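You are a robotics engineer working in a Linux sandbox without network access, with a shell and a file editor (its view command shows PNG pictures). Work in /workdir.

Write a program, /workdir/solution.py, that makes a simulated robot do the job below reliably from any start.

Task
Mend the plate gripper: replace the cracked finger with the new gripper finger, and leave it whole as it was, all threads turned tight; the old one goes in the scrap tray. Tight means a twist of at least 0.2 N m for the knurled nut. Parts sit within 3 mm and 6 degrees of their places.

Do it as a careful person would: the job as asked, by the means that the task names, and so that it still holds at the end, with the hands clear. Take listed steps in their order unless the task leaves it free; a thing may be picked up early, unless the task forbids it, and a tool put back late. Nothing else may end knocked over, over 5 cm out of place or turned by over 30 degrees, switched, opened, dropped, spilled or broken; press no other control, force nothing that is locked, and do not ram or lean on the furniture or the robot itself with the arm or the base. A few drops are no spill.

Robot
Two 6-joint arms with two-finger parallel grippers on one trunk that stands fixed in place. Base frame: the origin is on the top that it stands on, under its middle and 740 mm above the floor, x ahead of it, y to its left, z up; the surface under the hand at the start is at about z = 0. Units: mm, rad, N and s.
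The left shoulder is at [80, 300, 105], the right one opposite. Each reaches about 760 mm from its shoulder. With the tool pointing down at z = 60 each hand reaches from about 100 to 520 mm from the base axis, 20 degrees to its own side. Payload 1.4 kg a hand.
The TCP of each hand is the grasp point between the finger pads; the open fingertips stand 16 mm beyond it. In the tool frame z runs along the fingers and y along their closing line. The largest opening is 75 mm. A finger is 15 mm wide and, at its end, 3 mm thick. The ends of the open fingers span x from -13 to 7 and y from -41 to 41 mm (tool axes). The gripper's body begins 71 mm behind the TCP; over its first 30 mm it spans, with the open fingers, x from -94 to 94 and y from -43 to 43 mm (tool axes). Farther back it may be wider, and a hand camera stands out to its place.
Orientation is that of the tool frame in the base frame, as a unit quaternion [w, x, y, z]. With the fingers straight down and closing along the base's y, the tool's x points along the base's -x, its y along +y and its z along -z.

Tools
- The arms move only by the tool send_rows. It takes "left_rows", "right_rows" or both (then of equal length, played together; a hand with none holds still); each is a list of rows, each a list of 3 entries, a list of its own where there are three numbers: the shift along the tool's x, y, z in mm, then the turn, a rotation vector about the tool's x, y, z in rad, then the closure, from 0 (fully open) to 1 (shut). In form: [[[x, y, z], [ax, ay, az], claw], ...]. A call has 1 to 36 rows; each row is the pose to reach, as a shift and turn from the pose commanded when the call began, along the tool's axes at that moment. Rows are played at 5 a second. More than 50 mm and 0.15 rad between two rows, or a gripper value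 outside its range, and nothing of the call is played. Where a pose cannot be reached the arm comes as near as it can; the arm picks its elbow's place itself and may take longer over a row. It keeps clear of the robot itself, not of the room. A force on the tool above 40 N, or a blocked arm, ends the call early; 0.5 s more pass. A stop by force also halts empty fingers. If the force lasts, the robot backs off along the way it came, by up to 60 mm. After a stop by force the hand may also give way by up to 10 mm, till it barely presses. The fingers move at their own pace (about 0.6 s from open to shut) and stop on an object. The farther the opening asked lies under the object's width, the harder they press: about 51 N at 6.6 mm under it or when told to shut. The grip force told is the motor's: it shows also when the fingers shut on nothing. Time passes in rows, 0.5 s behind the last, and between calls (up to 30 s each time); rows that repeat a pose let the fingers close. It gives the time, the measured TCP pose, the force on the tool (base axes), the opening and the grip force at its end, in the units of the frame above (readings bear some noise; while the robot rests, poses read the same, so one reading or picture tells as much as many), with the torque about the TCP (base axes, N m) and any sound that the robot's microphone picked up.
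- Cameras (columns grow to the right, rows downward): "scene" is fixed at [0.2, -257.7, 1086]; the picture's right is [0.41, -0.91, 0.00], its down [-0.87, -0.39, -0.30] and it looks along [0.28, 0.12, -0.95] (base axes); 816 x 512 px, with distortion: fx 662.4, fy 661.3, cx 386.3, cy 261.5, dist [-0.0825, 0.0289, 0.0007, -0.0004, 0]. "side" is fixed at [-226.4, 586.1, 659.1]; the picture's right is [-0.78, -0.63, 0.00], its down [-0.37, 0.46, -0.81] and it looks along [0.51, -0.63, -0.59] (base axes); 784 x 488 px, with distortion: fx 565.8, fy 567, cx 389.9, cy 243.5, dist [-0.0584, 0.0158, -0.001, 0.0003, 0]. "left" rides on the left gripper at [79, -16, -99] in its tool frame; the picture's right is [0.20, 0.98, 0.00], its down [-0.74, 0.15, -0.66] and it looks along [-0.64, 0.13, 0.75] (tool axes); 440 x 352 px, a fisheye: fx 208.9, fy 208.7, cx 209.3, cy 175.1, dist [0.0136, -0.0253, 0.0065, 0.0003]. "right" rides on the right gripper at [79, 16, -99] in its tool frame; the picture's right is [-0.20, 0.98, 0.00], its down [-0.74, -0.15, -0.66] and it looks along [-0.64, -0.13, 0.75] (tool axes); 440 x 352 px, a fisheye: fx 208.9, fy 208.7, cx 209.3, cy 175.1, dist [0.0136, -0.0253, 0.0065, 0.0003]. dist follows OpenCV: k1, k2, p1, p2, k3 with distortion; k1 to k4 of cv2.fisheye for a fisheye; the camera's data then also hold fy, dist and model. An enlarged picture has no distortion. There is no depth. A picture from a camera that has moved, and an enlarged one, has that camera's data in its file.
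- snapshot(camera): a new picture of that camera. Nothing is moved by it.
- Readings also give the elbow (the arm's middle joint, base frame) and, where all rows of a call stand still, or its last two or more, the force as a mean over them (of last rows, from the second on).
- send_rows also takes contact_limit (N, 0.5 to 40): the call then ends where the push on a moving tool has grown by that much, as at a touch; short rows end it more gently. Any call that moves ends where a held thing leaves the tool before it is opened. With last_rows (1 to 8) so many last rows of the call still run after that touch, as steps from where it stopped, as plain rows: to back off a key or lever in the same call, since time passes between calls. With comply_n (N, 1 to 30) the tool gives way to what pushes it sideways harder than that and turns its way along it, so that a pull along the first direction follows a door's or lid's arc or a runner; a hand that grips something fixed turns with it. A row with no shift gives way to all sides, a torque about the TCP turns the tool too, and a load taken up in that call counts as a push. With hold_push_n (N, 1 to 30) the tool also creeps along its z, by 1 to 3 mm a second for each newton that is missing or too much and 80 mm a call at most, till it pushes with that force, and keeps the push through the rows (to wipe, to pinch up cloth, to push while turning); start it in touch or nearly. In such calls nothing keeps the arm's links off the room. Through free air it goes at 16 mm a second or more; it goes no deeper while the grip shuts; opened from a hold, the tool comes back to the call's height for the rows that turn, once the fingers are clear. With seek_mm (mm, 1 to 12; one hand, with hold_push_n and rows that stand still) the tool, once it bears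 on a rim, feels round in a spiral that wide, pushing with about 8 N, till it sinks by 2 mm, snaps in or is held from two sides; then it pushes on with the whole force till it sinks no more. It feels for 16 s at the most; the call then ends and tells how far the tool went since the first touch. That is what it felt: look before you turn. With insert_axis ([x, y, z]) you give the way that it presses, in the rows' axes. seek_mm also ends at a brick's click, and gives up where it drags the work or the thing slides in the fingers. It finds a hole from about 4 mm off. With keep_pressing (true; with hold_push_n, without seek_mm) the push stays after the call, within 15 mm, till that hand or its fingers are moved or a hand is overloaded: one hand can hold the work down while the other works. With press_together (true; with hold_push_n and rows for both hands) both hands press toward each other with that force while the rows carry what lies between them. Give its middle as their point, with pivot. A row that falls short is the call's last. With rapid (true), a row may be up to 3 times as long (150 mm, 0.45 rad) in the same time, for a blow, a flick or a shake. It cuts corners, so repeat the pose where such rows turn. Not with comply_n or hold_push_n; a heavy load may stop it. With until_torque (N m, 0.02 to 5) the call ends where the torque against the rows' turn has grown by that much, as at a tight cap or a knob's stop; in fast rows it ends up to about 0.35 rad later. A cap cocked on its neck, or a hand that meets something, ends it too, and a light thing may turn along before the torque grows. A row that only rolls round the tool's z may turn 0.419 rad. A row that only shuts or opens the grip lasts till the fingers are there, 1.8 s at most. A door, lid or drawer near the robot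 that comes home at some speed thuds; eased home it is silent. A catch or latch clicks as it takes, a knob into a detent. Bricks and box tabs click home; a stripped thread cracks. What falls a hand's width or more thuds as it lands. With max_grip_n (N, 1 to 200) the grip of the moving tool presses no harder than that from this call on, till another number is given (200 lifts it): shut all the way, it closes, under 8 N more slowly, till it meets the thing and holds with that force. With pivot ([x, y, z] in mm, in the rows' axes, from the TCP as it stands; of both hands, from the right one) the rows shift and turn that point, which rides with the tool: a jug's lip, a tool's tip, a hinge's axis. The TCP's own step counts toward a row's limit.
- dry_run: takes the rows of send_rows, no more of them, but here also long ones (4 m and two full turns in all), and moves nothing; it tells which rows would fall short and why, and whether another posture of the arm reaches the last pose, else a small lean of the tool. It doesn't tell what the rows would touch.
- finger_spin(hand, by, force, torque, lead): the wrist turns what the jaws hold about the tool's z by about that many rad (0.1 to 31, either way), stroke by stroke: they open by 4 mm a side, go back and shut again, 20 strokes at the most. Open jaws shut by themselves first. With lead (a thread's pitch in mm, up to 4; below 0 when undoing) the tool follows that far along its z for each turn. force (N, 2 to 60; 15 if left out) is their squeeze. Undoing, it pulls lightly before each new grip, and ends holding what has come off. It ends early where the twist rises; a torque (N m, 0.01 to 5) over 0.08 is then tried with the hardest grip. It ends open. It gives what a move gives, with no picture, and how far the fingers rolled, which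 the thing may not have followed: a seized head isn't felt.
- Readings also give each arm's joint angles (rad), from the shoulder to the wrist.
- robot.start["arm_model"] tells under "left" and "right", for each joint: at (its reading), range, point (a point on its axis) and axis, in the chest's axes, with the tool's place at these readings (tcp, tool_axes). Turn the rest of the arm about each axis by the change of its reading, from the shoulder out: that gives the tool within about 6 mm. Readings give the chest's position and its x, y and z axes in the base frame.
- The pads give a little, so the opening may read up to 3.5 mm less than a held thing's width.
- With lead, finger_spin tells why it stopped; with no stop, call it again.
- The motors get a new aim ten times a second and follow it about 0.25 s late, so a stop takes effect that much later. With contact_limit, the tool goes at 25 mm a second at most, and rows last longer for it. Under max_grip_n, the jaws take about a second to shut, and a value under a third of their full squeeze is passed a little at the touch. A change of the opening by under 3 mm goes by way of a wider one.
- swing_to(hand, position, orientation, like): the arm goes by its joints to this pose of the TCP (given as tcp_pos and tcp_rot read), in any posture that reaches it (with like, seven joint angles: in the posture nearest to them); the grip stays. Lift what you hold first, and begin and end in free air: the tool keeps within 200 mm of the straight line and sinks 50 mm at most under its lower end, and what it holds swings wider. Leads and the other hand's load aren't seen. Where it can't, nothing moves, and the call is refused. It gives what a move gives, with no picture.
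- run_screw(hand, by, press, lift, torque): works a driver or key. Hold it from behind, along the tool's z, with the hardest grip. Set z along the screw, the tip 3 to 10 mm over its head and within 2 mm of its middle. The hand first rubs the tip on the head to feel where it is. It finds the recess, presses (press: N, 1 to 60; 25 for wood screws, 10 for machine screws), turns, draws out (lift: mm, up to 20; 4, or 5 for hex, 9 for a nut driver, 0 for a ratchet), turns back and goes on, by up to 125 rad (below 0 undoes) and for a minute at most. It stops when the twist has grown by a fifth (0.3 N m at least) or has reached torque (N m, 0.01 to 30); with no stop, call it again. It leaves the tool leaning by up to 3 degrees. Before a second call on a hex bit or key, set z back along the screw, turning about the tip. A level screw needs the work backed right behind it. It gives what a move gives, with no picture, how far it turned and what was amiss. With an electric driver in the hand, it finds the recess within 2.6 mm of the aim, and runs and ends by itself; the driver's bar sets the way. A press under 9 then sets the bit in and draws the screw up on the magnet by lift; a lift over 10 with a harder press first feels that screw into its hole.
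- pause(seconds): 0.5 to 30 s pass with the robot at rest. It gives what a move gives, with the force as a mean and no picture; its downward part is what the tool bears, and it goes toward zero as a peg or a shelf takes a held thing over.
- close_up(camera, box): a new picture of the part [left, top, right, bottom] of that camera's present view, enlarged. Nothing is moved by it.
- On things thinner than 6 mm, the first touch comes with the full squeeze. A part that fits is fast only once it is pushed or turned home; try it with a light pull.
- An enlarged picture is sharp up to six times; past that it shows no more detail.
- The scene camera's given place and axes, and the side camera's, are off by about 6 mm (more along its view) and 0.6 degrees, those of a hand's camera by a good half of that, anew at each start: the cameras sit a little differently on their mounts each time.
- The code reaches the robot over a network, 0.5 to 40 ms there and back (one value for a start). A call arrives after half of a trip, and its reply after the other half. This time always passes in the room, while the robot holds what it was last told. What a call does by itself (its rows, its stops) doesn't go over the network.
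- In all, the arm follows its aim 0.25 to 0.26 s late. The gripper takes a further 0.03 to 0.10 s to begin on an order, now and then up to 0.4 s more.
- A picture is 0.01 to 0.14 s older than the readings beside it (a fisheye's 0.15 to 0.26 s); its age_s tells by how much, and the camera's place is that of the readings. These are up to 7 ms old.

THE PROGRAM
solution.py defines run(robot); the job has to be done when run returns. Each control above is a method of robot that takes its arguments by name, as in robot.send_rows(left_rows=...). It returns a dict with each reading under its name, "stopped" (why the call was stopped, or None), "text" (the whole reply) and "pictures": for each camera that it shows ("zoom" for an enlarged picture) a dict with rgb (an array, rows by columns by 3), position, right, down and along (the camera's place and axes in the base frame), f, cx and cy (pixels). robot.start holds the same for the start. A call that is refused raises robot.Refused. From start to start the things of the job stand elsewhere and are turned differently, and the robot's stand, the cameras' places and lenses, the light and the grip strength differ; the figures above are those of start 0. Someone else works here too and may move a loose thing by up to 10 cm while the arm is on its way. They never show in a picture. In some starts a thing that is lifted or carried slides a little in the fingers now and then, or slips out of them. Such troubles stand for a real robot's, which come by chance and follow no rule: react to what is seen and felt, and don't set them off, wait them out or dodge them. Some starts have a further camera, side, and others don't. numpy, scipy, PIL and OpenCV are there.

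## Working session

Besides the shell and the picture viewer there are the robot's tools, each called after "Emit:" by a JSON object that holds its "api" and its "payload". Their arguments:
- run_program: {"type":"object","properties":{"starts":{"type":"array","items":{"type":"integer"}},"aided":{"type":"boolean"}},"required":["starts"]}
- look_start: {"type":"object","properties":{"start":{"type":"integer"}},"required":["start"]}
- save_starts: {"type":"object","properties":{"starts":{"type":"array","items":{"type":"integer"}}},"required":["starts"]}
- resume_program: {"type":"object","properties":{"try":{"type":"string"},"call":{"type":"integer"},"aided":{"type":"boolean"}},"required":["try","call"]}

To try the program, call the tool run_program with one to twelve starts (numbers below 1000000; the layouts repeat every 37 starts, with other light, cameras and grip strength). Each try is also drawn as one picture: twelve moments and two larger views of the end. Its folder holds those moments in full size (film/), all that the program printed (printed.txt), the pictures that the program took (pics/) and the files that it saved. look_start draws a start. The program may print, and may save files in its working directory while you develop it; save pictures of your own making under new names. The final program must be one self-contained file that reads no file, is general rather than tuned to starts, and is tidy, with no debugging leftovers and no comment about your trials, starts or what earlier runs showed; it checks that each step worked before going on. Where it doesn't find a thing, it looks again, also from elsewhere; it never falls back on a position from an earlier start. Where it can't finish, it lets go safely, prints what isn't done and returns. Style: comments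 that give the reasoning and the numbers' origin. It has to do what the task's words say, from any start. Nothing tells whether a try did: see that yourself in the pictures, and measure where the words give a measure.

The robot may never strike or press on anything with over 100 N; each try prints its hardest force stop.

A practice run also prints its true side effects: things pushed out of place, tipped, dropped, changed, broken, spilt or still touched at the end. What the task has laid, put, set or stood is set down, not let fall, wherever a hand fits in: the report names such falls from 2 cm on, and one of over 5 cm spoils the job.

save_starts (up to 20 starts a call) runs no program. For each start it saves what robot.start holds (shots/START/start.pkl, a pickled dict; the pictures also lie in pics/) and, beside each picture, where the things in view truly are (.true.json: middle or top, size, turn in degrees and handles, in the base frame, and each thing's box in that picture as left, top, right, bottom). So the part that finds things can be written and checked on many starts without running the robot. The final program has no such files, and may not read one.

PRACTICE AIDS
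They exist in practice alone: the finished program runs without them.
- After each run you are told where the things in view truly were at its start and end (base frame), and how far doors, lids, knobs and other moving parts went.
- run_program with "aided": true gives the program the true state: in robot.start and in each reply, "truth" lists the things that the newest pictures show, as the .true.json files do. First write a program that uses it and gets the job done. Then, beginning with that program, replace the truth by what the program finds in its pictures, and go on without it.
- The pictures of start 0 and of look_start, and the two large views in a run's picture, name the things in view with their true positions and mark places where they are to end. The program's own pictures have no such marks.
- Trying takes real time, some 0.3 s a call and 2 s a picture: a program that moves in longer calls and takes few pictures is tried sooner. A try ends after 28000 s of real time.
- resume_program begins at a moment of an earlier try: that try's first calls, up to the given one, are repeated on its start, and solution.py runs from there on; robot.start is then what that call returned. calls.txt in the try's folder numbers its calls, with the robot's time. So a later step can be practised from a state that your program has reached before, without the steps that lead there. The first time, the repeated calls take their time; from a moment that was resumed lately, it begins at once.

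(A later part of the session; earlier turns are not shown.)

```bash
cd /workdir && ls && wc -l src/*.py w/*.py && cat src/a_geom.py src/b_vision.py
```

```text
pics
runs
shots
solution.py
src
start0
w
   86 src/a_geom.py
  234 src/b_vision.py
  135 src/c_models.py
  210 src/d_arm.py
   46 src/e_eyes.py
   30 w/ba.py
   45 w/cam.py
   26 w/devbase.py
   39 w/devhook.py
   33 w/kin.py
   32 w/model.py
   13 w/mont.py
   21 w/off.py
   13 w/plot.py
   14 w/sum.py
   15 w/t1.py
   18 w/t10.py
   33 w/t11.py
   37 w/t12.py
   13 w/t13.py
   11 w/t2.py
   21 w/t3.py
   31 w/t4.py
   21 w/t5.py
   33 w/t6.py
   30 w/t7.py
   17 w/t8.py
   17 w/t9.py
  150 w/trk.py
   15 w/x1.py
   10 w/x2.py
   22 w/x3.py
   38 w/x4.py
   19 w/x5.py
   10 w/x6.py
   20 w/x7.py
   17 w/x8.py
   18 w/x9.py
   55 w/xlib.py
 1648 total
import cv2
import numpy as np
from scipy.optimize import least_squares
from scipy.spatial import ConvexHull
from scipy.spatial.transform import Rotation

inv = np.linalg.inv
norm = np.linalg.norm


class Trouble(Exception):
    """A step that could not be done; the text says which."""


class Lost(Exception):
    """A thing, the argument, is not where it was thought to be."""


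# ---------------------------------------------------------------- geometry
# A pose is a 4 x 4 matrix; lengths are in mm and angles in rad.

def turn(vector):
    return Rotation.from_rotvec(vector).as_matrix()


def pose(position=(0, 0, 0), rotation=np.eye(3)):
    T = np.eye(4)
    T[:3, :3], T[:3, 3] = rotation, position
    return T


def flat(x, y, z, yaw=0.0):
    """The pose of a thing that lies level."""
    return pose((x, y, z), turn([0, 0, yaw]))


def nudge(step):
    """The pose of a shift and a rotation vector, given as six numbers."""
    return pose(step[:3], turn(step[3:]))


def twist(T):
    """The inverse of nudge."""
    return np.r_[T[:3, 3], Rotation.from_matrix(T[:3, :3]).as_rotvec()]


def gap(A, B):
    """Shift and turn from pose A to pose B, in base axes."""
    return twist(pose(B[:3, 3] - A[:3, 3], B[:3, :3] @ A[:3, :3].T))


def moved(T, step):
    """The inverse of gap."""
    return pose(T[:3, 3] + step[:3], turn(step[3:]) @ T[:3, :3])


def raised(T, height):
    return pose((0, 0, height)) @ T


def apply(T, points):
    return np.asarray(points, float) @ T[:3, :3].T + T[:3, 3]


def unit(v):
    return v / (norm(v, axis=-1, keepdims=True) + 1e-12)


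def wrapped(angle):
    return (angle + np.pi) % (2 * np.pi) - np.pi


def heading(T):
    return np.arctan2(T[1, 0], T[0, 0])


def tilt(T):
    """The angle between a pose's z axis and the vertical."""
    return np.arccos(min(1.0, abs(T[2, 2])))


def downward(position, yaw=0.0, pitch=0.0):
    """A tool that points down, with its camera looking towards yaw. With pitch the
    fingertips lean that way too, about the line along which the jaws close."""
    return pose(position, turn([0, 0, yaw]) @ turn([0, np.pi - pitch, 0]))


# ---------------------------------------------------------------- edge fitting

class View:
    """A picture with its lens and the pose that the robot gives for its camera."""

    def __init__(self, picture):
        self.rgb = picture["rgb"]
        self.f = picture["f"]
        self.K = np.array([[self.f, 0, picture["cx"]],
                           [0, picture.get("fy", self.f), picture["cy"]], [0, 0, 1]])
        self.model = picture.get("model")
        self.dist = np.array(picture.get("dist", np.zeros(5)), float)
        axes = np.array([picture["right"], picture["down"], picture["along"]]).T
        self.pose = pose(picture["position"], Rotation.from_matrix(axes).as_matrix())
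        self.slopes = {}

    def pixels(self, P):
        """Where points given in camera axes appear."""
        if self.model == "fisheye":
            r = np.hypot(P[..., 0], P[..., 1]) + 1e-9
            angle = np.arctan2(r, P[..., 2])
            bent = angle * np.polyval(np.r_[self.dist[::-1], 1], angle ** 2)
            x, y = P[..., 0] * bent / r, P[..., 1] * bent / r
        else:
            depth = np.maximum(P[..., 2], 1e-3)
            x, y = P[..., 0] / depth, P[..., 1] / depth
            k1, k2, p1, p2, k3 = self.dist
            r2 = x * x + y * y
            gain = np.polyval([k3, k2, k1, 1], r2)
            x, y = (x * gain + 2 * p1 * x * y + p2 * (r2 + 2 * x * x),
                    y * gain + 2 * p2 * x * y + p1 * (r2 + 2 * y * y))
        return np.stack([x, y], -1) * np.diag(self.K)[:2] + self.K[:2, 2]

    def rays(self, uv):
        undo = cv2.fisheye.undistortPoints if self.model == "fisheye" else cv2.undistortPoints
        xy = undo(np.asarray(uv, float).reshape(-1, 1, 2), self.K, self.dist).reshape(-1, 2)
        return unit(np.c_[xy, np.ones(len(xy))])

    def shows(self, uv, margin=3):
        h, w = self.rgb.shape[:2]
        off = np.abs(uv - [(w - 1) / 2, (h - 1) / 2])
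        ok = (off < [w / 2 - margin, h / 2 - margin]).all(-1)
        if self.model == "fisheye":  # its picture is a disc as wide as the frame
            ok &= norm(off, axis=-1) < w / 2 - 4 - margin
        return ok

    def slope(self, blur):
        """Colour gradients relative to the local brightness, so that shade matters little.
        A step of s in log colour gives a peak of about s."""
        if blur not in self.slopes:
            rgb = self.rgb.astype(np.float32)
            level = cv2.GaussianBlur(rgb, (0, 0), 2.5 * blur) + DARK_LEVEL
            soft = cv2.GaussianBlur(rgb, (0, 0), blur)
            self.slopes[blur] = [cv2.Sobel(soft, cv2.CV_32F, *way) * (2.5 * blur / 8) / level
                                 for way in ((1, 0), (0, 1))]
        return self.slopes[blur]


class Shape:
    """A rigid thing made of convex solids (corner points, colours), with points along its edges."""

    def __init__(self, solids, spacing=3.0):
        self.planes, self.balls, points, ways = [], [], [], []
        self.colours = np.array([colours for _, colours in solids], float)
        self.corners = np.vstack([corners for corners, _ in solids])
        for corners, _ in solids:
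            hull = ConvexHull(corners)
            faces = hull.equations
            self.planes.append(faces[np.unique(faces.round(4) + 0.0, axis=0, return_index=True)[1]])
            self.balls.append(((corners.max(0) + corners.min(0)) / 2, norm(np.ptp(corners, axis=0)) / 2))
            for face, neighbours in enumerate(hull.neighbors):
                for k, other in enumerate(neighbours):
                    a, b = corners[np.delete(hull.simplices[face], k)]
                    if other > face and faces[face, :3] @ faces[other, :3] < 0.9999 and norm(b - a) > 0.3:
                        n = max(1, round(norm(b - a) / spacing))
                        points += [a + (b - a) * (i + 0.5) / n for i in range(n)]
                        ways += [unit(b - a)] * n
        self.points, self.ways = np.array(points), np.array(ways)


def cast(things, rays, up):
    """Depth and colour that rays from the camera meet among (shape, pose in camera) pairs."""
    depth = np.full(len(rays), np.inf)
    colour = np.tile(np.array(TABLE, float), (len(rays), 1))
    for shape, T in things:
        origin, ways, top = inv(T)[:3, 3], rays @ T[:3, :3], up @ T[:3, :3]
        for planes, (centre, radius), colours in zip(shape.planes, shape.balls, shape.colours):
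            along = ways @ (centre - origin)
            near = np.flatnonzero(((centre - origin) @ (centre - origin) - along ** 2 < radius ** 2)
                                  & (along - radius < depth))
            if not len(near):
                continue
            facing = ways[near] @ planes[:, :3].T
            facing[np.abs(facing) < 1e-9] = 1e-9
            reach = -(planes[:, :3] @ origin + planes[:, 3]) / facing
            entries = np.where(facing < 0, reach, -np.inf)
            entry, leave = entries.max(1), np.where(facing > 0, reach, np.inf).min(1)
            hit = (0 < entry) & (entry < np.minimum(leave, depth[near]))
            depth[near[hit]] = entry[hit]
            sideways = planes[entries[hit].argmax(1), :3] @ top < 0.6
            colour[near[hit]] = colours[sideways.astype(int)]
    return depth, colour


class Outline:
    """The edge points of a shape that a view should show, with the colour step across each."""

    def __init__(self, view, shape, T, others, up):
        self.view = view
        P = apply(T, shape.points)
        seen = np.flatnonzero(view.shows(view.pixels(P)) & (P[:, 2] > 10))
        P, ways = P[seen], shape.ways[seen] @ T[:3, :3].T
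        distance, rays = norm(P, axis=1), unit(P)
        across = np.cross(rays, ways)
        end_on = norm(across, axis=1) < 0.25
        across = unit(across)

        def sides(which, angle):
            offset = angle * across[which]
            depth, colour = cast([(shape, T)] + others,
                                 unit(np.vstack([rays[which] - offset, rays[which] + offset])), up)
            return depth.reshape(2, -1), np.log(colour + DARK_LEVEL).reshape(2, -1, 3)

        depth, colour = sides(slice(None), 0.05 / distance[:, None])
        step = colour[1] - colour[0]
        keep = np.flatnonzero((np.abs(depth.min(0) - distance) < 1) & (norm(step, axis=1) > 0.25) & ~end_on)
        # A face under 1.5 px wide blurs into the next one and would shift the edge.
        keep = keep[np.abs(sides(keep, 1.5 / view.f)[1] - colour[:, keep]).sum((0, 2)) < 0.4]
        self.points = shape.points[seen[keep]]
        self.step, self.size = unit(step[keep]), norm(step[keep], axis=1)
        uv = view.pixels(P[keep])
        normals = unit(view.pixels(P[keep] + 0.1 * ways[keep]) - uv)[:, ::-1] * [-1, 1]
        side = ((view.pixels(P[keep] + 0.1 * across[keep]) - uv) * normals).sum(1)
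        self.normals = normals * np.sign(side)[:, None]

    def strength(self, uv, blur, which=slice(None)):
        """How well the picture shows each point's step at its row of pixels uv."""
        uv, normals = uv.astype(np.float32), self.normals[which]
        gx, gy = [np.einsum("nmc,nc->nm", cv2.remap(g, uv[..., 0], uv[..., 1], cv2.INTER_LINEAR),
                            self.step[which]) for g in self.view.slope(blur)]
        nx, ny = normals[:, :1], normals[:, 1:]
        return gx * nx + gy * ny - 0.5 * np.abs(gy * nx - gx * ny)

    def some(self, most):
        return np.linspace(0, len(self.points) - 1, min(len(self.points), most)).astype(int)

    def score(self, uv, blur, which):
        """The mean strength for each column of uv, capped so that no single edge decides."""
        return np.clip(self.strength(uv, blur, which), -0.15, 0.4).mean(0)

    def match(self, T, reach, blur):
        """Looks for each step within reach pixels across its edge; keeps places and weights."""
        uv = self.view.pixels(apply(T, self.points))
        offsets = np.arange(-reach - 1, reach + 1.01, 0.5)
        s = self.strength(uv[:, None] + offsets[None, :, None] * self.normals[:, None], blur)
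        mid = s[:, 1:-1]
        peak = (mid >= s[:, :-2]) & (mid > s[:, 2:]) & (mid > 0.06)
        worth = peak * np.minimum(mid / self.size[:, None], 0.6) * np.exp(-0.5 * (offsets[1:-1] / reach) ** 2)
        best, row = worth.argmax(1) + 1, np.arange(len(s))
        a, b, c = s[row, best - 1], s[row, best], s[row, best + 1]
        offset = offsets[best] + 0.5 * np.clip(0.5 * (a - c) / np.minimum(a - 2 * b + c, -1e-6), -1, 1)
        self.found = uv + offset[:, None] * self.normals
        self.weight = (worth.max(1) > 0) * np.clip(b / 0.25, 0, 1)

    def misfit(self, T):
        return ((self.view.pixels(apply(T, self.points)) - self.found) * self.normals).sum(1)


def lattice(reach, step):
    steps = np.arange(-(reach // step), reach // step + 1) * step
    return np.stack(np.meshgrid(steps, steps), -1).reshape(-1, 2)


def slide(outline, T, angle, rolls=(0,), scales=(1,)):
    """For a camera that is turned by up to that angle: the pose whose outline fits best."""
    view = outline.view
    blur = 2.0 if angle * view.f < 45 else 3.0
    which, shifts = outline.some(300), lattice(angle * view.f, blur)
    centre = apply(T, outline.points).mean(0)
    best = -np.inf
    for roll in rolls:
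        for scale in scales:
            trial = pose(centre * scale, turn(unit(centre) * roll)) @ pose(-centre) @ T
            score = outline.score(view.pixels(apply(trial, outline.points[which]))[:, None] + shifts, blur, which)
            if score.max() > best:
                best, chosen, shift = score.max(), trial, shifts[score.argmax()]
    a, b = view.rays([view.pixels(centre), view.pixels(centre) + shift])
    return pose(rotation=turn(np.cross(a, b))) @ chosen


def sweep(outline, T, level, reach, blur):
    """For a thing that lies up to reach mm aside on a level (two axes): the best score and pose."""
    which = outline.some(120)
    shifts = lattice(reach, blur * norm(T[:3, 3]) / outline.view.f) @ level
    score = outline.score(outline.view.pixels(apply(T, outline.points[which])[:, None] + shifts), blur, which)
    return score.max(), pose(shifts[score.argmax()]) @ T


class Fit:
    """The pose of a shape in a camera, fitted to the edges in one or more of its views.

    T is the first guess and prior the pose that is expected, within spread (three shifts and
    three turns, in the shape's axes). others are the things around it and up is the vertical,
    both in camera axes. share tells how much of the outline was found, info how firmly the
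    edges fix the pose.
    """

    def __init__(self, views, shape, T, prior, spread, others, up, reaches=(8, 8, 5, 3, 2)):
        self.share, self.count, self.info = 0.0, 0, np.zeros((6, 6))
        firmness = np.diag(np.asarray(spread, float) ** -2)
        for reach in reaches:
            self.outlines = [o for o in (Outline(v, shape, T, others, up) for v in views) if len(o.points) > 5]
            if not self.outlines:
                break
            for outline in self.outlines:
                outline.match(T, reach, max(0.8, reach / 4))
            scale = max(0.35, reach / 4)
            found = np.concatenate([o.weight for o in self.outlines])
            for _ in range(4):
                r = self.misfit(T)
                J = np.stack([(self.misfit(T @ nudge(1e-4 * e)) - r) / 1e-4 for e in np.eye(6)], 1)
                # Far matches count little, and neighbours on one edge share about two thirds of their error.
                weight = 0.3 * found / (1 + (r / scale) ** 2) ** 2 / scale ** 2
                self.info = J.T @ (J * weight[:, None])
                pull = J.T @ (weight * r) + firmness @ twist(inv(prior) @ T)
                T = T @ nudge(-np.linalg.solve(self.info + firmness, pull))
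            self.good = (found > 0) & (np.abs(self.misfit(T)) < 1)
            self.share, self.count = self.good.mean(), self.good.sum()
        self.T = T

    def misfit(self, T):
        return np.concatenate([o.misfit(T) for o in self.outlines])
```

```bash
cd /workdir && cat src/c_models.py src/d_arm.py src/e_eyes.py
```

```text
# ---------------------------------------------------------------- the things
# Sizes were measured by fitting these solids to pictures taken from all round; they hold to
# about 0.2 mm. Colours (top, side) are rough: only the way in which they change at an edge counts.

TABLE = (120, 142, 165)
STEEL = ((205, 198, 182), (140, 134, 120))
PLATE = ((140, 135, 120), (105, 100, 90))
RED = ((205, 62, 52), (140, 35, 28))
BLACK = ((30, 29, 27), (26, 25, 23))
KNOB = ((62, 60, 56), (38, 36, 34))
CASTING = ((68, 65, 60), (48, 46, 42))
RAIL = ((170, 165, 155), (80, 76, 70))
WHITE = ((245, 240, 225), (150, 146, 135))
YELLOW = ((225, 165, 30), (200, 145, 25))
BLUE = ((60, 115, 195), (35, 80, 160))
BROWN = ((165, 100, 68), (115, 65, 42))
PAPER = (235, 225, 200)
GRIPPER = ((42, 41, 40), (42, 41, 40))
DARK_LEVEL = 40  # added before ratios are taken, so that grain in dark parts doesn't count

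SPAN = 116.0  # between the two studs
PIN = -22.0   # the locating pin, from its stud
FINGER_SEAT, CLAMP_SEAT, NUT_SEAT = 36.6, 47.3, 57.0  # heights of the parts' undersides
FINGER_THICK, CLAMP_THICK, NUT_HEIGHT = 10.7, 9.7, 17.4
STUD_TOP, PIN_TOP = 70.0, 56.0
TRAY_FLOOR, REST_TOP = 4.0, 17.0


def prism(outline, z0, z1):
    return np.array([[x, y, z] for z in (z0, z1) for x, y in outline], float)


def box(x0, x1, y0, y1, z0, z1):
    return prism([(x0, y0), (x1, y0), (x1, y1), (x0, y1)], z0, z1)


def lathe(x, y, *rings, sides=16):
    """A round solid about (x, y), from (radius, height) pairs."""
    return np.array([[x + r * np.cos(a), y + r * np.sin(a), z] for r, z in rings
                     for a in np.arange(sides) * 2 * np.pi / sides])


def hole(x, radius, z, colour):
    """A hole is drawn as a dark spot."""
    return lathe(x, 0, (radius, z - 0.05), (radius, z + 0.02)), (colour, colour)


def rounded(x0, x1, y0, y1, z0, z1, r):
    """A box whose upright and upper edges are rounded."""
    centres = [(x1 - r, y1 - r), (x0 + r, y1 - r), (x0 + r, y0 + r), (x1 - r, y0 + r)]
    rings = [(r, z0)] + [(r * np.cos(e), z1 - r + r * np.sin(e)) for e in np.arange(4) * np.pi / 6]
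    return np.array([[x + out * np.cos(a), y + out * np.sin(a), z] for out, z in rings
                     for k, (x, y) in enumerate(centres) for a in (2 * k + np.arange(3)) * np.pi / 4])


# Each loose part has its origin in its underside, on the stud's axis, and x away from the finger's tip.

def finger_solids(pad):
    return [(prism([(11.4, -12.2), (11.4, 12.2), (-30, 12.2), (-40.2, 7.05), (-32.7, -11.95)], 0, FINGER_THICK), STEEL),
            (prism([(-32.7, -11.95), (-40.2, 7.05), (-135, 7.05), (-135, -1.95), (-120, -8.9)], 0, FINGER_THICK), STEEL),
            (box(-132, -98.1, 7.05, 10.9, 1.8, 9.4), pad),
            hole(0, 3.6, FINGER_THICK, (45, 38, 34)), hole(PIN, 3.6, FINGER_THICK, (45, 38, 34))]


def clamp_solids():
    return [(box(-32.7, 10.7, -12.6, 12.6, 0, CLAMP_THICK), RED),
            hole(0, 3.8, CLAMP_THICK, (70, 18, 15)), hole(PIN, 3.8, CLAMP_THICK, (70, 18, 15))]


def nut_solids():
    return [(lathe(0, 0, (12.4, 4.3), (12.4, NUT_HEIGHT), sides=24), KNOB),
            (lathe(0, 0, (8, 0), (8, 4.3)), KNOB), hole(0, 3.0, NUT_HEIGHT, (18, 17, 16))]


def lifted(solids, height):
    return [(corners + [0, 0, height], colours) for corners, colours in solids]


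def unit_solids():
    """All that stays on the plate gripper. Its origin is on the table, under the stud of the
    side to be mended; x points to the motor and y to the other stud."""
    def across(x0, x1, y, z0, z1):
        return box(x0, x1, y, SPAN - y, z0, z1)

    both = [(box(-33.7, 13.3, -13.65, 13.65, 27.5, FINGER_SEAT), BLACK),
            (lathe(-93.1, -21.95, (4, 6.8), (4, 7)), WHITE)]
    sound = (lifted(finger_solids(BLUE), FINGER_SEAT) + lifted(clamp_solids(), CLAMP_SEAT)
             + lifted(nut_solids(), NUT_SEAT))
    pins = [(lathe(x, 0, (3, FINGER_SEAT), (3, top - 1.3), (1.8, top), sides=12), STEEL)
            for x, top in ((0, STUD_TOP), (PIN, PIN_TOP))]
    return both + pins + [(corners * [1, -1, 1] + [0, SPAN, 0], colours) for corners, colours in both + sound] + [
        (across(-123, 153.6, -31.8, 0, 6.8), PLATE), (across(-116.2, -103.95, -27.1, 6.8, 35.2), WHITE),
        (across(-23.2, 30.6, -20.95, 6.8, 19.1), CASTING), (across(-20.2, -13.1, -18.3, 19.1, 26), RAIL),
        (across(-0.05, 6.95, -18.3, 19.1, 26), RAIL), (rounded(30.8, 112.8, 14, SPAN - 14, 8.8, 62, 5.1), YELLOW),
        (across(141.2, 150.3, 8.8, 6.8, 74.9), (PLATE[0], (80, 76, 68)))]


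def rest_solids():
    return [(box(-75, 75, -30, 30, 0, 4.8), WHITE)] + [
        (box(x - 4, x + 4, -30, 30, 4.8, REST_TOP), WHITE) for x in (-47.5, 47.5)]


def tray_solids():
    return [(box(-92, 92, -52, 52, 0, TRAY_FLOOR), RED)] + [
        (corners * side, RED) for side in ([1, 1, 1], [-1, -1, 1])
        for corners in (box(-92, 92, 52, 55, 0, 30), box(92, 95, -52, 52, 0, 30))]


def leaflet_solids():
    """An A3 board that leans back on a stand; x points away from the reader."""
    board = [[x, y, z] for x, z in ((-94, 2), (-91, 0), (50, 267), (53, 265)) for y in (-210, 210)]
    stand = [[x, y, z] for x, z in ((-88, 0), (96, 0), (30, 215)) for y in (-150, 150)]
    return [(np.array(board, float), (PAPER, PAPER)), (np.array(stand, float), (TABLE, TABLE))]


def robot_solids():
    """The foot of the robot's post and the plates that its arms stand on, in the base frame."""
    return [(lathe(0, 0, (42, 0), (42, 30)), PLATE), (lathe(-10, 0, (32, 30), (32, 400)), GRIPPER)] + [
        solid for y in (-300, 300) for solid in ((box(25, 97, y - 100, y + 100, 0, 12), PLATE),
                                                 (lathe(60, y, (45, 0), (45, 150)), GRIPPER))]


def jaw_solids(opening):
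    """The robot's own two jaws, in tool axes."""
    kink = [[7.85, -0.3, -13.4], [7.85, 6.85, -13.4], [-16.9, 0, -1], [-16.9, 4.85, -1]]
    tip = [[7.55, 0, 13.8], [7.55, 2.2, 13.8], [-3.5, 0, 14.25], [-3.5, 1.6, 14.25]]
    root = [[7.45, 1.75, -55], [7.45, 24.45, -55], [14.85, 1.75, -67], [14.85, 19.6, -67]]
    back = [[-65.5, y, z] for y in (3.1, 17.6) for z in (-57, -67)]
    return [((np.array(corners) + [0, opening / 2, 0]) * [1, side, 1], GRIPPER)
            for side in (1, -1) for corners in (tip + kink, kink + root + back)]


PALM = [(box(-75, 20, -50, 50, -100, -69), GRIPPER)]


# ---------------------------------------------------------------- an arm

# How far each joint stays behind its aim on account of friction, going up and going down (rad).
# These are means over long free moves; each arm refines them as it goes.
FRICTION = np.array([[0.006, 0.020, 0.013, 0.014, 0.016, 0.014],
                     [-0.006, -0.021, -0.021, -0.014, -0.015, -0.013]])
JOINTS = [0, 1, 3, 4, 5, 6]  # the third of the seven readings is no joint on this arm
LEVER = np.array([1, 1, 1, 150, 150, 150])  # weighs a turn as the shift that it makes 150 mm away
ROW = np.array([42, 0.135])  # a row may be 50 mm and 0.15 rad long


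class Arm:
    """Moves one hand to true poses, although its joints rub and its readings are off.

    Friction: every joint is aimed beyond its goal by as much as it stays behind.
    Readings: the true pose is that of the joints plus an offset each, on a base that is
    shifted a little. A Kalman filter learns these twelve numbers from the hand's camera.
    """

    def __init__(self, robot, side):
        self.robot, self.side = robot, side
        model, chest = robot.start["arm_model"][side], np.array(robot.start["chest position"])
        self.zero = np.array(model["at"])[JOINTS]
        self.points = np.array(model["point"])[JOINTS] + chest
        self.axes = unit(np.array(model["axis"])[JOINTS])
        self.zero_tool = pose(model["tcp"] + chest, Rotation.from_matrix(np.array(model["tool_axes"]).T).as_matrix())
        self.base = self.points[0] * [1, 1, 0]
        # Room at the stops for the friction's lead; the elbow is straight at 0.24 and is kept bent.
        self.low, self.high = np.array(model["range"])[JOINTS].T + [[0.035], [-0.035]]
        self.low[2] = 0.55
        self.friction = FRICTION.copy()
        self.error = np.zeros(12)
        self.doubt = np.diag(np.r_[[0.04] * 6, 12, 12, 2, 0.005, 0.005, 0.015] ** 2)
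        self.claw, self.load, self.calibrated = 0.0, None, False
        self.read(robot.start)
        self.aim = None  # the joint angles of the commanded pose
        self.lens = View(robot.start["pictures"][side])
        self.eye = inv(self.read_tool) @ self.lens.pose  # the camera's pose in tool axes

    # -- kinematics

    def links(self, q):
        """The tool's pose at joint angles q, with a point on each joint's axis and the axes."""
        T, points, axes = np.eye(4), [], []
        for point, axis, angle in zip(self.points, self.axes, q - self.zero):
            points.append(apply(T, point))
            axes.append(T[:3, :3] @ axis)
            R = cv2.Rodrigues(axis * angle)[0]
            T = T @ pose(point - R @ point, R)
        return T @ self.zero_tool, np.array(points), np.array(axes)

    def jacobian(self, q):
        T, points, axes = self.links(q)
        return np.c_[np.cross(axes, T[:3, 3] - points), axes].T

    def tool(self, q=None):
        """The true pose of the tool, at the present readings or at q."""
        return nudge(self.error[6:]) @ self.links((self.q if q is None else q) + self.error[:6])[0]

    def camera(self):
        return self.tool() @ self.eye

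    def height(self):
        return self.tool()[2, 3]

    def bearing(self, point):
        return np.arctan2(point[1] - self.base[1], point[0] - self.base[0])

    def distance(self, point):
        return norm((point - self.base)[:2])

    def solids(self):
        """A rough hull of the arm as it stands, to tell what it hides."""
        T, points, _ = self.links(self.q)
        cube = box(-45, 45, -45, 45, -45, 45)
        return [(np.vstack([a + cube, b + cube]), WHITE) for a, b in zip(points[1:], points[2:])] + [
            (apply(T, box(-94, 94, -55, 55, -180, 15)), GRIPPER)]

    def joints(self, T, near=None, lean=False):
        """Readings at which the tool truly has pose T, or None where there are none.
        With lean, the tool may tilt as far as the reach needs."""
        if near is None:  # the first joint sets the bearing, and the last one takes it out of the yaw
            bearing = self.bearing(T[:3, 3])
            near = np.r_[bearing, self.zero[1:5], wrapped(bearing - heading(T) + np.pi)]
        goal = inv(nudge(self.error[6:])) @ T
        weight = np.array([1, 1, 1, 3, 3, 150]) if lean else LEVER
        fit = least_squares(lambda q: weight * gap(goal, self.links(q + self.error[:6])[0]),
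                            np.clip(near, self.low + 1e-6, self.high - 1e-6),
                            lambda q: weight[:, None] * self.jacobian(q + self.error[:6]),
                            bounds=(self.low, self.high), xtol=1e-4, ftol=1e-3, max_nfev=30)
        return fit.x if norm(fit.fun[[0, 1, 2, 5]] if lean else fit.fun) < (2 if lean else 0.3) else None

    def read(self, reply):
        """Takes in a reply. The joints read to 0.1 degree only; the tool's pose refines them."""
        side = self.side
        self.read_tool = pose(reply[side + "_tcp_pos"],
                              Rotation.from_quat(np.roll(reply[side + "_tcp_rot"], -1)).as_matrix())
        q = np.array(reply[side + "_joint angles"])[JOINTS]
        weight = 1 / np.array([0.12] * 3 + [0.001] * 3)
        A = np.vstack([weight[:, None] * self.jacobian(q), np.eye(6) / 0.0006])
        b = np.r_[weight * gap(self.links(q)[0], self.read_tool), np.zeros(6)]
        self.q = q + np.linalg.lstsq(A, b, rcond=None)[0]
        self.opening = reply[side + "_gripper_width"]
        self.torque = np.array(reply[side + "_torque"]) @ self.read_tool[:3, 2]  # about the tool's z

    def learn(self, tool, noise):
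        """Takes in a true pose of the tool that was seen, with its covariance (base axes)."""
        # The gears have about 0.2 degree of play, so a part of each offset is new every time.
        self.doubt[:6, :6] += np.eye(6) * 0.003 ** 2
        now = self.tool()
        H = np.c_[self.jacobian(self.q + self.error[:6]), np.eye(6)]
        H[:3, 9:] = np.cross(np.eye(3), now[:3, 3]).T
        gain = self.doubt @ H.T @ inv(H @ self.doubt @ H.T + noise)
        self.error += gain @ gap(now, tool)
        self.doubt -= gain @ H @ self.doubt

    # -- motion

    def anchor(self):
        """Rows count from the commanded pose, which no reading tells: this sets it to the present one."""
        self.aim = np.clip(self.q, self.low, self.high)
        T = self.links(self.aim)[0]
        self.read(self.robot.swing_to(hand=self.side, position=T[:3, 3].tolist(),
                                      orientation=np.roll(Rotation.from_matrix(T[:3, :3]).as_quat(), 1).tolist()))

    def send(self, aims, hold=1, **options):
        """Plays a list of joint aims as rows; gives the reason where they were stopped."""
        if self.aim is None:
            self.anchor()
        longest = ROW * (3 if options.get("rapid") else 1)
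        poses, last = [], self.aim
        for aim in aims:
            step = gap(self.links(last)[0], self.links(aim)[0])
            n = int(max([norm(step[:3]), norm(step[3:])] / longest)) + 1
            poses += [last + (aim - last) * (i + 1) / n for i in range(n)]
            last = aim
        poses += [last] * hold
        stopped = None
        while poses and not stopped:
            part, poses = poses[:36], poses[36:]
            back = inv(self.links(self.aim)[0])
            steps = [twist(back @ self.links(q)[0]) for q in part]
            rows = [[s[:3].tolist(), s[3:].tolist(), self.claw] for s in steps]
            reply = self.robot.send_rows(**{self.side + "_rows": rows}, **options)
            self.read(reply)
            self.aim = part[-1]
            stopped = reply["stopped"] or ("out of reach" if "out of reach" in reply["text"] else None)
        if stopped:
            self.anchor()
        if self.load and self.opening < self.held_width - 3.5:  # more than the pads give
            thing = self.load
            thing.T, thing.holder, self.load = thing.where(), None, None
            raise Lost(thing)
        return stopped

    def follow(self, path, hold=1, **options):
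        """Goes through joint angles, each joint aimed ahead by its friction in the way that it goes."""
        aims, last, self.way = [], self.q, np.zeros(6)
        for q in path:
            moving = np.abs(q - last) > 0.0004
            self.way = np.where(moving, np.sign(q - last), self.way)
            lead = np.select([self.way > 0, self.way < 0], self.friction, self.friction.mean(0))
            if not aims:  # take up the friction first, so that all joints set off together
                aims.append(last + lead)
            aims.append(q + lead)
            last = np.where(moving, q, last)
        return self.send(aims, hold, **options)

    def through(self, poses, lean=False):
        """Joint angles for poses that follow on from the present one."""
        path = [self.q]
        for T in poses:
            q = self.joints(T, path[-1], lean)
            path.append(self.joints(T, path[-1], True) if q is None else q)
            if path[-1] is None:
                raise Trouble("a place is out of the %s arm's reach" % self.side)
        return path[1:]

    def go(self, goal, speed=60, hold=1):
        """Goes along the straight line to a pose, at that many mm a second."""
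        start = self.tool()
        step = gap(start, goal)
        n = int(max(norm(step[:3]) / (speed * 0.2), norm(step[3:]) / 0.11)) + 1
        return self.follow(self.through([moved(start, step * (i + 1) / n) for i in range(n)]), hold)

    def settle(self, goal, tolerance=0.5, tries=4):
        """Brings the tool to rest on a pose nearby, in free air."""
        target = self.through([goal])
        for _ in range(tries):
            off = gap(self.tool(), goal)
            if norm(off[:3]) < tolerance and norm(off[3:]) < 0.015 * tolerance:
                break
            before = self.q
            if self.follow(target):
                break
            for j in np.flatnonzero(self.way):
                row, lag = int(self.way[j] < 0), self.aim[j] - self.q[j]
                if (self.q - before)[j] * self.way[j] > 0.001 or abs(lag) > abs(self.friction[row, j]):
                    self.friction[row, j] += 0.8 * (lag - self.friction[row, j])
            self.friction = np.clip(self.friction / FRICTION, 0.4, 1.6) * FRICTION

    def relax(self):
        """Stops pushing, so that the hand stays where it is when it lets go."""
        self.send([self.q], 0)

    def grip(self, opening):
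        """Sets the jaws, with the arm at rest."""
        self.claw = float(np.clip(1 - opening / 75, 0, 1))
        self.send([], 3)

# ---------------------------------------------------------------- looking

def spots(view, camera, colour, size):
    """The pixels round which a patch of that colour, about size mm wide, is likeliest.
    Light and glare change how far a colour lies from the table's, but hardly in which direction."""
    def tone(rgb):
        logs = np.log(np.asarray(rgb, np.float32) + DARK_LEVEL)
        return logs - 0.5 * logs.mean(-1, keepdims=True)  # brightness counts less than hue

    uv = view.pixels(apply(inv(camera), np.c_[lattice(1, 0.1) * [250, 400] + [300, 0], np.zeros(21 ** 2)]))
    columns, rows = uv[view.shows(uv)].astype(int).T
    way = tone(colour) - tone(TABLE)
    seen = (tone(view.rgb) - tone(np.median(view.rgb[rows, columns], axis=0))) / norm(way)
    along = seen @ unit(way)
    like = np.maximum(np.minimum(along, 0.8) - 1.5 * norm(seen - along[..., None] * unit(way), axis=-1), 0)
    return peaks(like, size * view.f / camera[2, 3])


def peaks(picture, size):
    soft = cv2.GaussianBlur(picture, (0, 0), max(0.8, size / 3))
    width = 2 * int(max(size / 2, 4)) + 1
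    rows, columns = np.nonzero((soft >= cv2.dilate(soft, np.ones((width, width)))) & (soft > 0.03))
    return np.c_[columns, rows][np.argsort(-soft[rows, columns])]


def on_level(view, camera, uv, height):
    """Where the ray of a pixel meets a level plane; camera is the camera's true pose."""
    ray = camera[:3, :3] @ view.rays(uv)[0]
    return camera[:3, 3] + ray * (height - camera[2, 3]) / min(ray[2], -1e-3)


def hunt(view, camera, shape, point, stances, reach, blur, others):
    """The best fit of a shape within reach mm of a point, at any yaw. A stance is its pose about that point."""
    back, trials = inv(camera), []
    pixel = norm(point - camera[:3, 3]) / view.f
    for stance in stances:
        n = int(np.pi * norm(apply(stance, shape.corners)[:, :2], axis=1).max() / (1.5 * blur * pixel)) + 1
        for yaw in np.arange(n) * 2 * np.pi / n:
            T = back @ flat(*point, yaw) @ stance
            outline = Outline(view, shape, T, others, camera[2, :3])
            if len(outline.points) > 15:
                trials.append(sweep(outline, T, camera[:2, :3], reach, blur))
    trials.sort(key=lambda trial: -trial[0])
    fits = [Fit([view], shape, T, T, [20, 20, 8, 0.01, 0.01, 0.2], others, camera[2, :3]) for _, T in trials[:4]]
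    return max(fits, key=lambda fit: fit.count * fit.share, default=None)
```

```bash
cd /workdir && grep -n "^class \|^def \|    def " runs/016_start0/solution.py | sed -n 60,140p; awk '/^class Thing/,/^def run/' runs/016_start0/solution.py | head -330
```

```text
577:    def grip(self, opening, **options):
588:def spots(view, colour, size, most):
590:    def chroma(rgb):
602:def on_level(view, camera, uv, height):
608:class Thing:
611:    def __init__(self, name, solids, spacing=2.0):
615:    def where(self):
619:class Bench:
622:    def __init__(self, robot):
634:    def seat(self, height):
637:    def around(self, camera, subject, arm=None):
645:    def picture(self, camera, box=None):
650:    def close_look(self, arm, point=(10, 0, 5), half=70):
657:    def calibrate_eye(self, arm):
669:    def locate(self, arm, views):
693:def truth(r,name='nut'):
695:def last(): return _LOG[-1][2]
696:def rel(b,a,tag,name='nut'):
700:def height(b,a): return a.tool()[2,3]
701:def arc(a,U,z0,z1,y0,y1,pace=0.12,**k):
707:def begin(robot):
715:def dump(b,name):
722:def restore(robot,name):
727:def yaw_of(b,a):
729:def tr(name): return [(t['centre'],t['yaw'],t['tilt']) for t in last().get('truth',[]) if name in t['name']]
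730:def unscrew(b,a):
747:def run(robot):
770:def _overlay(fit,scale=2):
780:def _fit(self,views,shape,T,prior,*a,**k):
787:class _Rec:
788:    def __init__(s,robot): s._r=robot; s.start=robot.start; s.Refused=robot.Refused; _LOG.append(('start',{},robot.start)); s.clock=0
789:    def __getattr__(s,n):
790:        def call(**k):
801:def run(robot):
class Thing:
    """A shape with its pose in the base frame, or in the tool's while a hand holds it."""

    def __init__(self, name, solids, spacing=2.0):
        self.name, self.shape = name, Shape(solids, spacing)
        self.T, self.holder = None, None

    def where(self):
        return self.T if self.holder is None else self.holder.tool() @ self.T


class Bench:
    """What is known of the things on the table, and the ways of finding out more."""

    def __init__(self, robot):
        self.robot = robot
        self.arms = [Arm(robot, "right"), Arm(robot, "left")]
        self.unit = Thing("plate gripper", unit_solids(), 3.0)
        self.nut = Thing("knurled nut", nut_solids())
        self.clamp = Thing("clamp", clamp_solids())
        self.old = Thing("cracked finger", finger_solids(BROWN))
        self.new = Thing("new finger", finger_solids(BLUE))
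        self.things = [self.unit, self.nut, self.clamp, self.old, self.new]
        self.scene = View(robot.start["pictures"]["scene"])
        self.overhead = self.scene.pose

    def seat(self, height):
        return self.unit.T @ flat(0, 0, height)

    def around(self, camera, subject, arm=None):
        """What may hide the subject or lie behind it, in camera axes."""
        back = inv(camera)
        others = [(t.shape, back @ t.where()) for t in self.things if t is not subject and t.T is not None]
        if arm:
            others.append((Shape(jaw_solids(arm.opening) + PALM, 50), inv(arm.eye)))
        return others

    def picture(self, camera, box=None):
        if box is None:
            return View(self.robot.snapshot(camera=camera)["pictures"][camera])
        return View(self.robot.close_up(camera=camera, box=[int(v) for v in box])["pictures"]["zoom"])

    def close_look(self, arm, point=(10, 0, 5), half=70):
        """An enlarged picture from a hand's camera, round a point in tool axes."""
        lens = View(self.robot.start["pictures"][arm.side])
        size = np.array(lens.rgb.shape[1::-1])
        centre = np.clip(lens.pixels(apply(inv(arm.eye), point)), half, size - half)
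        return self.picture(arm.side, np.r_[centre - half, centre + half])

    def calibrate_eye(self, arm):
        """Finds the hand camera's place on its mount from the outline of the open jaws."""
        view = self.close_look(arm, (0, 0, 0), 95)
        given = inv(arm.eye)
        jaws, palm = Shape(jaw_solids(75), 2), [(Shape(PALM, 50), given)]
        guess = slide(Outline(view, jaws, given, palm, -given[:3, 2]), given, 0.06)
        fit = Fit([view], jaws, guess, given, [3.5] * 3 + [0.004] * 3, palm, -given[:3, 2])
        if fit.share < 0.5:
            return False
        arm.eye = inv(fit.T)
        return True

    def locate(self, arm, views):
        """Corrects the arm's pose by the plate gripper, which is screwed down and level."""
        for angle in (0.04, 0.16):
            camera = arm.camera()
            prior = inv(camera) @ self.unit.T
            others, up = self.around(camera, self.unit, arm), prior[:3, 2]
            outline = Outline(views[0], self.unit.shape, prior, others, up)
            if len(outline.points) < 200:
                return False
            wide = angle > 0.1
            if not wide and np.trace(arm.doubt[:6, :6]) > 0.06 ** 2:
                continue
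            guess = slide(outline, prior, angle, *([(-0.08, 0, 0.08), (0.93, 1, 1.07)] if wide else []))
            fit = Fit(views, self.unit.shape, guess, prior, [20] * 3 + [0.1] * 3, others, up)
            if fit.share > 0.55:
                tool = self.unit.T @ inv(fit.T) @ inv(arm.eye)
                G = np.kron(np.eye(2), self.unit.T[:3, :3])
                G[:3, 3:] = G[:3, :3] @ np.cross(np.eye(3), apply(inv(self.unit.T), tool[:3, 3])).T
                noise = G @ inv(fit.info + np.eye(6) * 1e-3) @ G.T + np.diag([0.1 ** 2] * 3 + [0.001 ** 2] * 3)
                arm.learn(tool, noise)
                return True
        return False


def truth(r,name='nut'):
    return [(t['centre'],t['yaw'],t['tilt']) for t in r.get('truth',[]) if name in t['name']]
def last(): return _LOG[-1][2]
def rel(b,a,tag,name='nut'):
    X=inv(b.unit.T)@a.tool(); R=X[:3,:3]
    yaw=np.arctan2(-R[1,0],-R[0,0])
    print(tag,'t%.0f'%last().get('clock',0),'U',X[:3,3],'lean',np.degrees(R[:2,2]),'yaw %.1f'%np.degrees(yaw),'w',a.opening,'F',a.force,'M',a.torque,'lag',((a.aim-a.q)*1e3).round(),truth(last(),name)[-1:])
def height(b,a): return a.tool()[2,3]
def arc(a,U,z0,z1,y0,y1,pace=0.12,**k):
    n=int(abs(y1-y0)/pace)+1; q=a.q; path=[]
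    for s in np.linspace(0,1,n+1)[1:]:
        q,miss=a.joints(U@downward([0,0,z0+(z1-z0)*s],y0+(y1-y0)*s),q); path.append(q)
        if miss>1: print('miss',miss)
    return a.follow(path,rapid=pace>0.13,**k)
def begin(robot):
    b=Bench(robot); a=b.arms[0]
    b.unit.T=flat(318,-58,0); b.nut.T=b.seat(NUT_SEAT); b.clamp.T=b.seat(CLAMP_SEAT); b.old.T=b.seat(FINGER_SEAT)
    a.anchor(); a.go(downward([300,-290,130])); b.calibrate_eye(a)
    U=b.unit.T
    a.go(U@downward([-20,0,125]),hold=2); b.locate(a,[b.picture(a.side)]); rel(b,a,'first')
    a.grip(45)
    return b,a
def dump(b,name):
    rb=b.robot; b.robot=None
    for a in b.arms: a.robot=None
    _pk.dump(dict(arms=[a.__dict__ for a in b.arms],things=[(t.T,None if t.holder is None else t.holder.side) for t in b.things],start=rb.start),open(name,'wb'))
    b.robot=rb
    for a in b.arms: a.robot=rb
    print('dumped',name,'at call',sum(1 for l in _LOG[1:]))
def restore(robot,name):
    d=_pk.load(open(name,'rb')); robot.start=d['start']; b=Bench(robot)
    for a,s in zip(b.arms,d['arms']): a.__dict__.update(s); a.robot=robot
    for t,(T,h) in zip(b.things,d['things']): t.T=T; t.holder=None if h is None else [a for a in b.arms if a.side==h][0]
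    return b
def yaw_of(b,a):
    X=inv(b.unit.T)@a.tool(); return np.arctan2(-X[1,0],-X[0,0])
def tr(name): return [(t['centre'],t['yaw'],t['tilt']) for t in last().get('truth',[]) if name in t['name']]
def unscrew(b,a):
    U=b.unit.T
    y0,y1=-1.0,2.3
    a.go(U@downward([0,0,100],y0),hold=2); b.locate(a,[b.picture(a.side)]); rel(b,a,'hover')
    z=75.5
    a.go(U@downward([0,0,z],y0),40); b.locate(a,[b.picture(a.side)]); rel(b,a,'down')
    for i in range(30):
        a.grip(0); h=height(b,a)
        arc(a,U,z+4,z+4.5,y0,y1,0.125); rel(b,a,'turn %.1f'%(height(b,a)-h)); z+=(y1-y0)/2/np.pi
        if height(b,a)-h>3:
            a.go(U@downward([0,0,z+9],y1),40); rel(b,a,'pull')
            if height(b,a)-h>6: break
        a.grip(42)
        arc(a,U,z,z,y1,y0,0.3)
    a.go(U@downward([0,0,z+18],y1),40); rel(b,a,'lift')
    arc(a,U,z+18,z+18,y1,0,0.125,hold=2); rel(b,a,'lift')
    return z
def run(robot):
```

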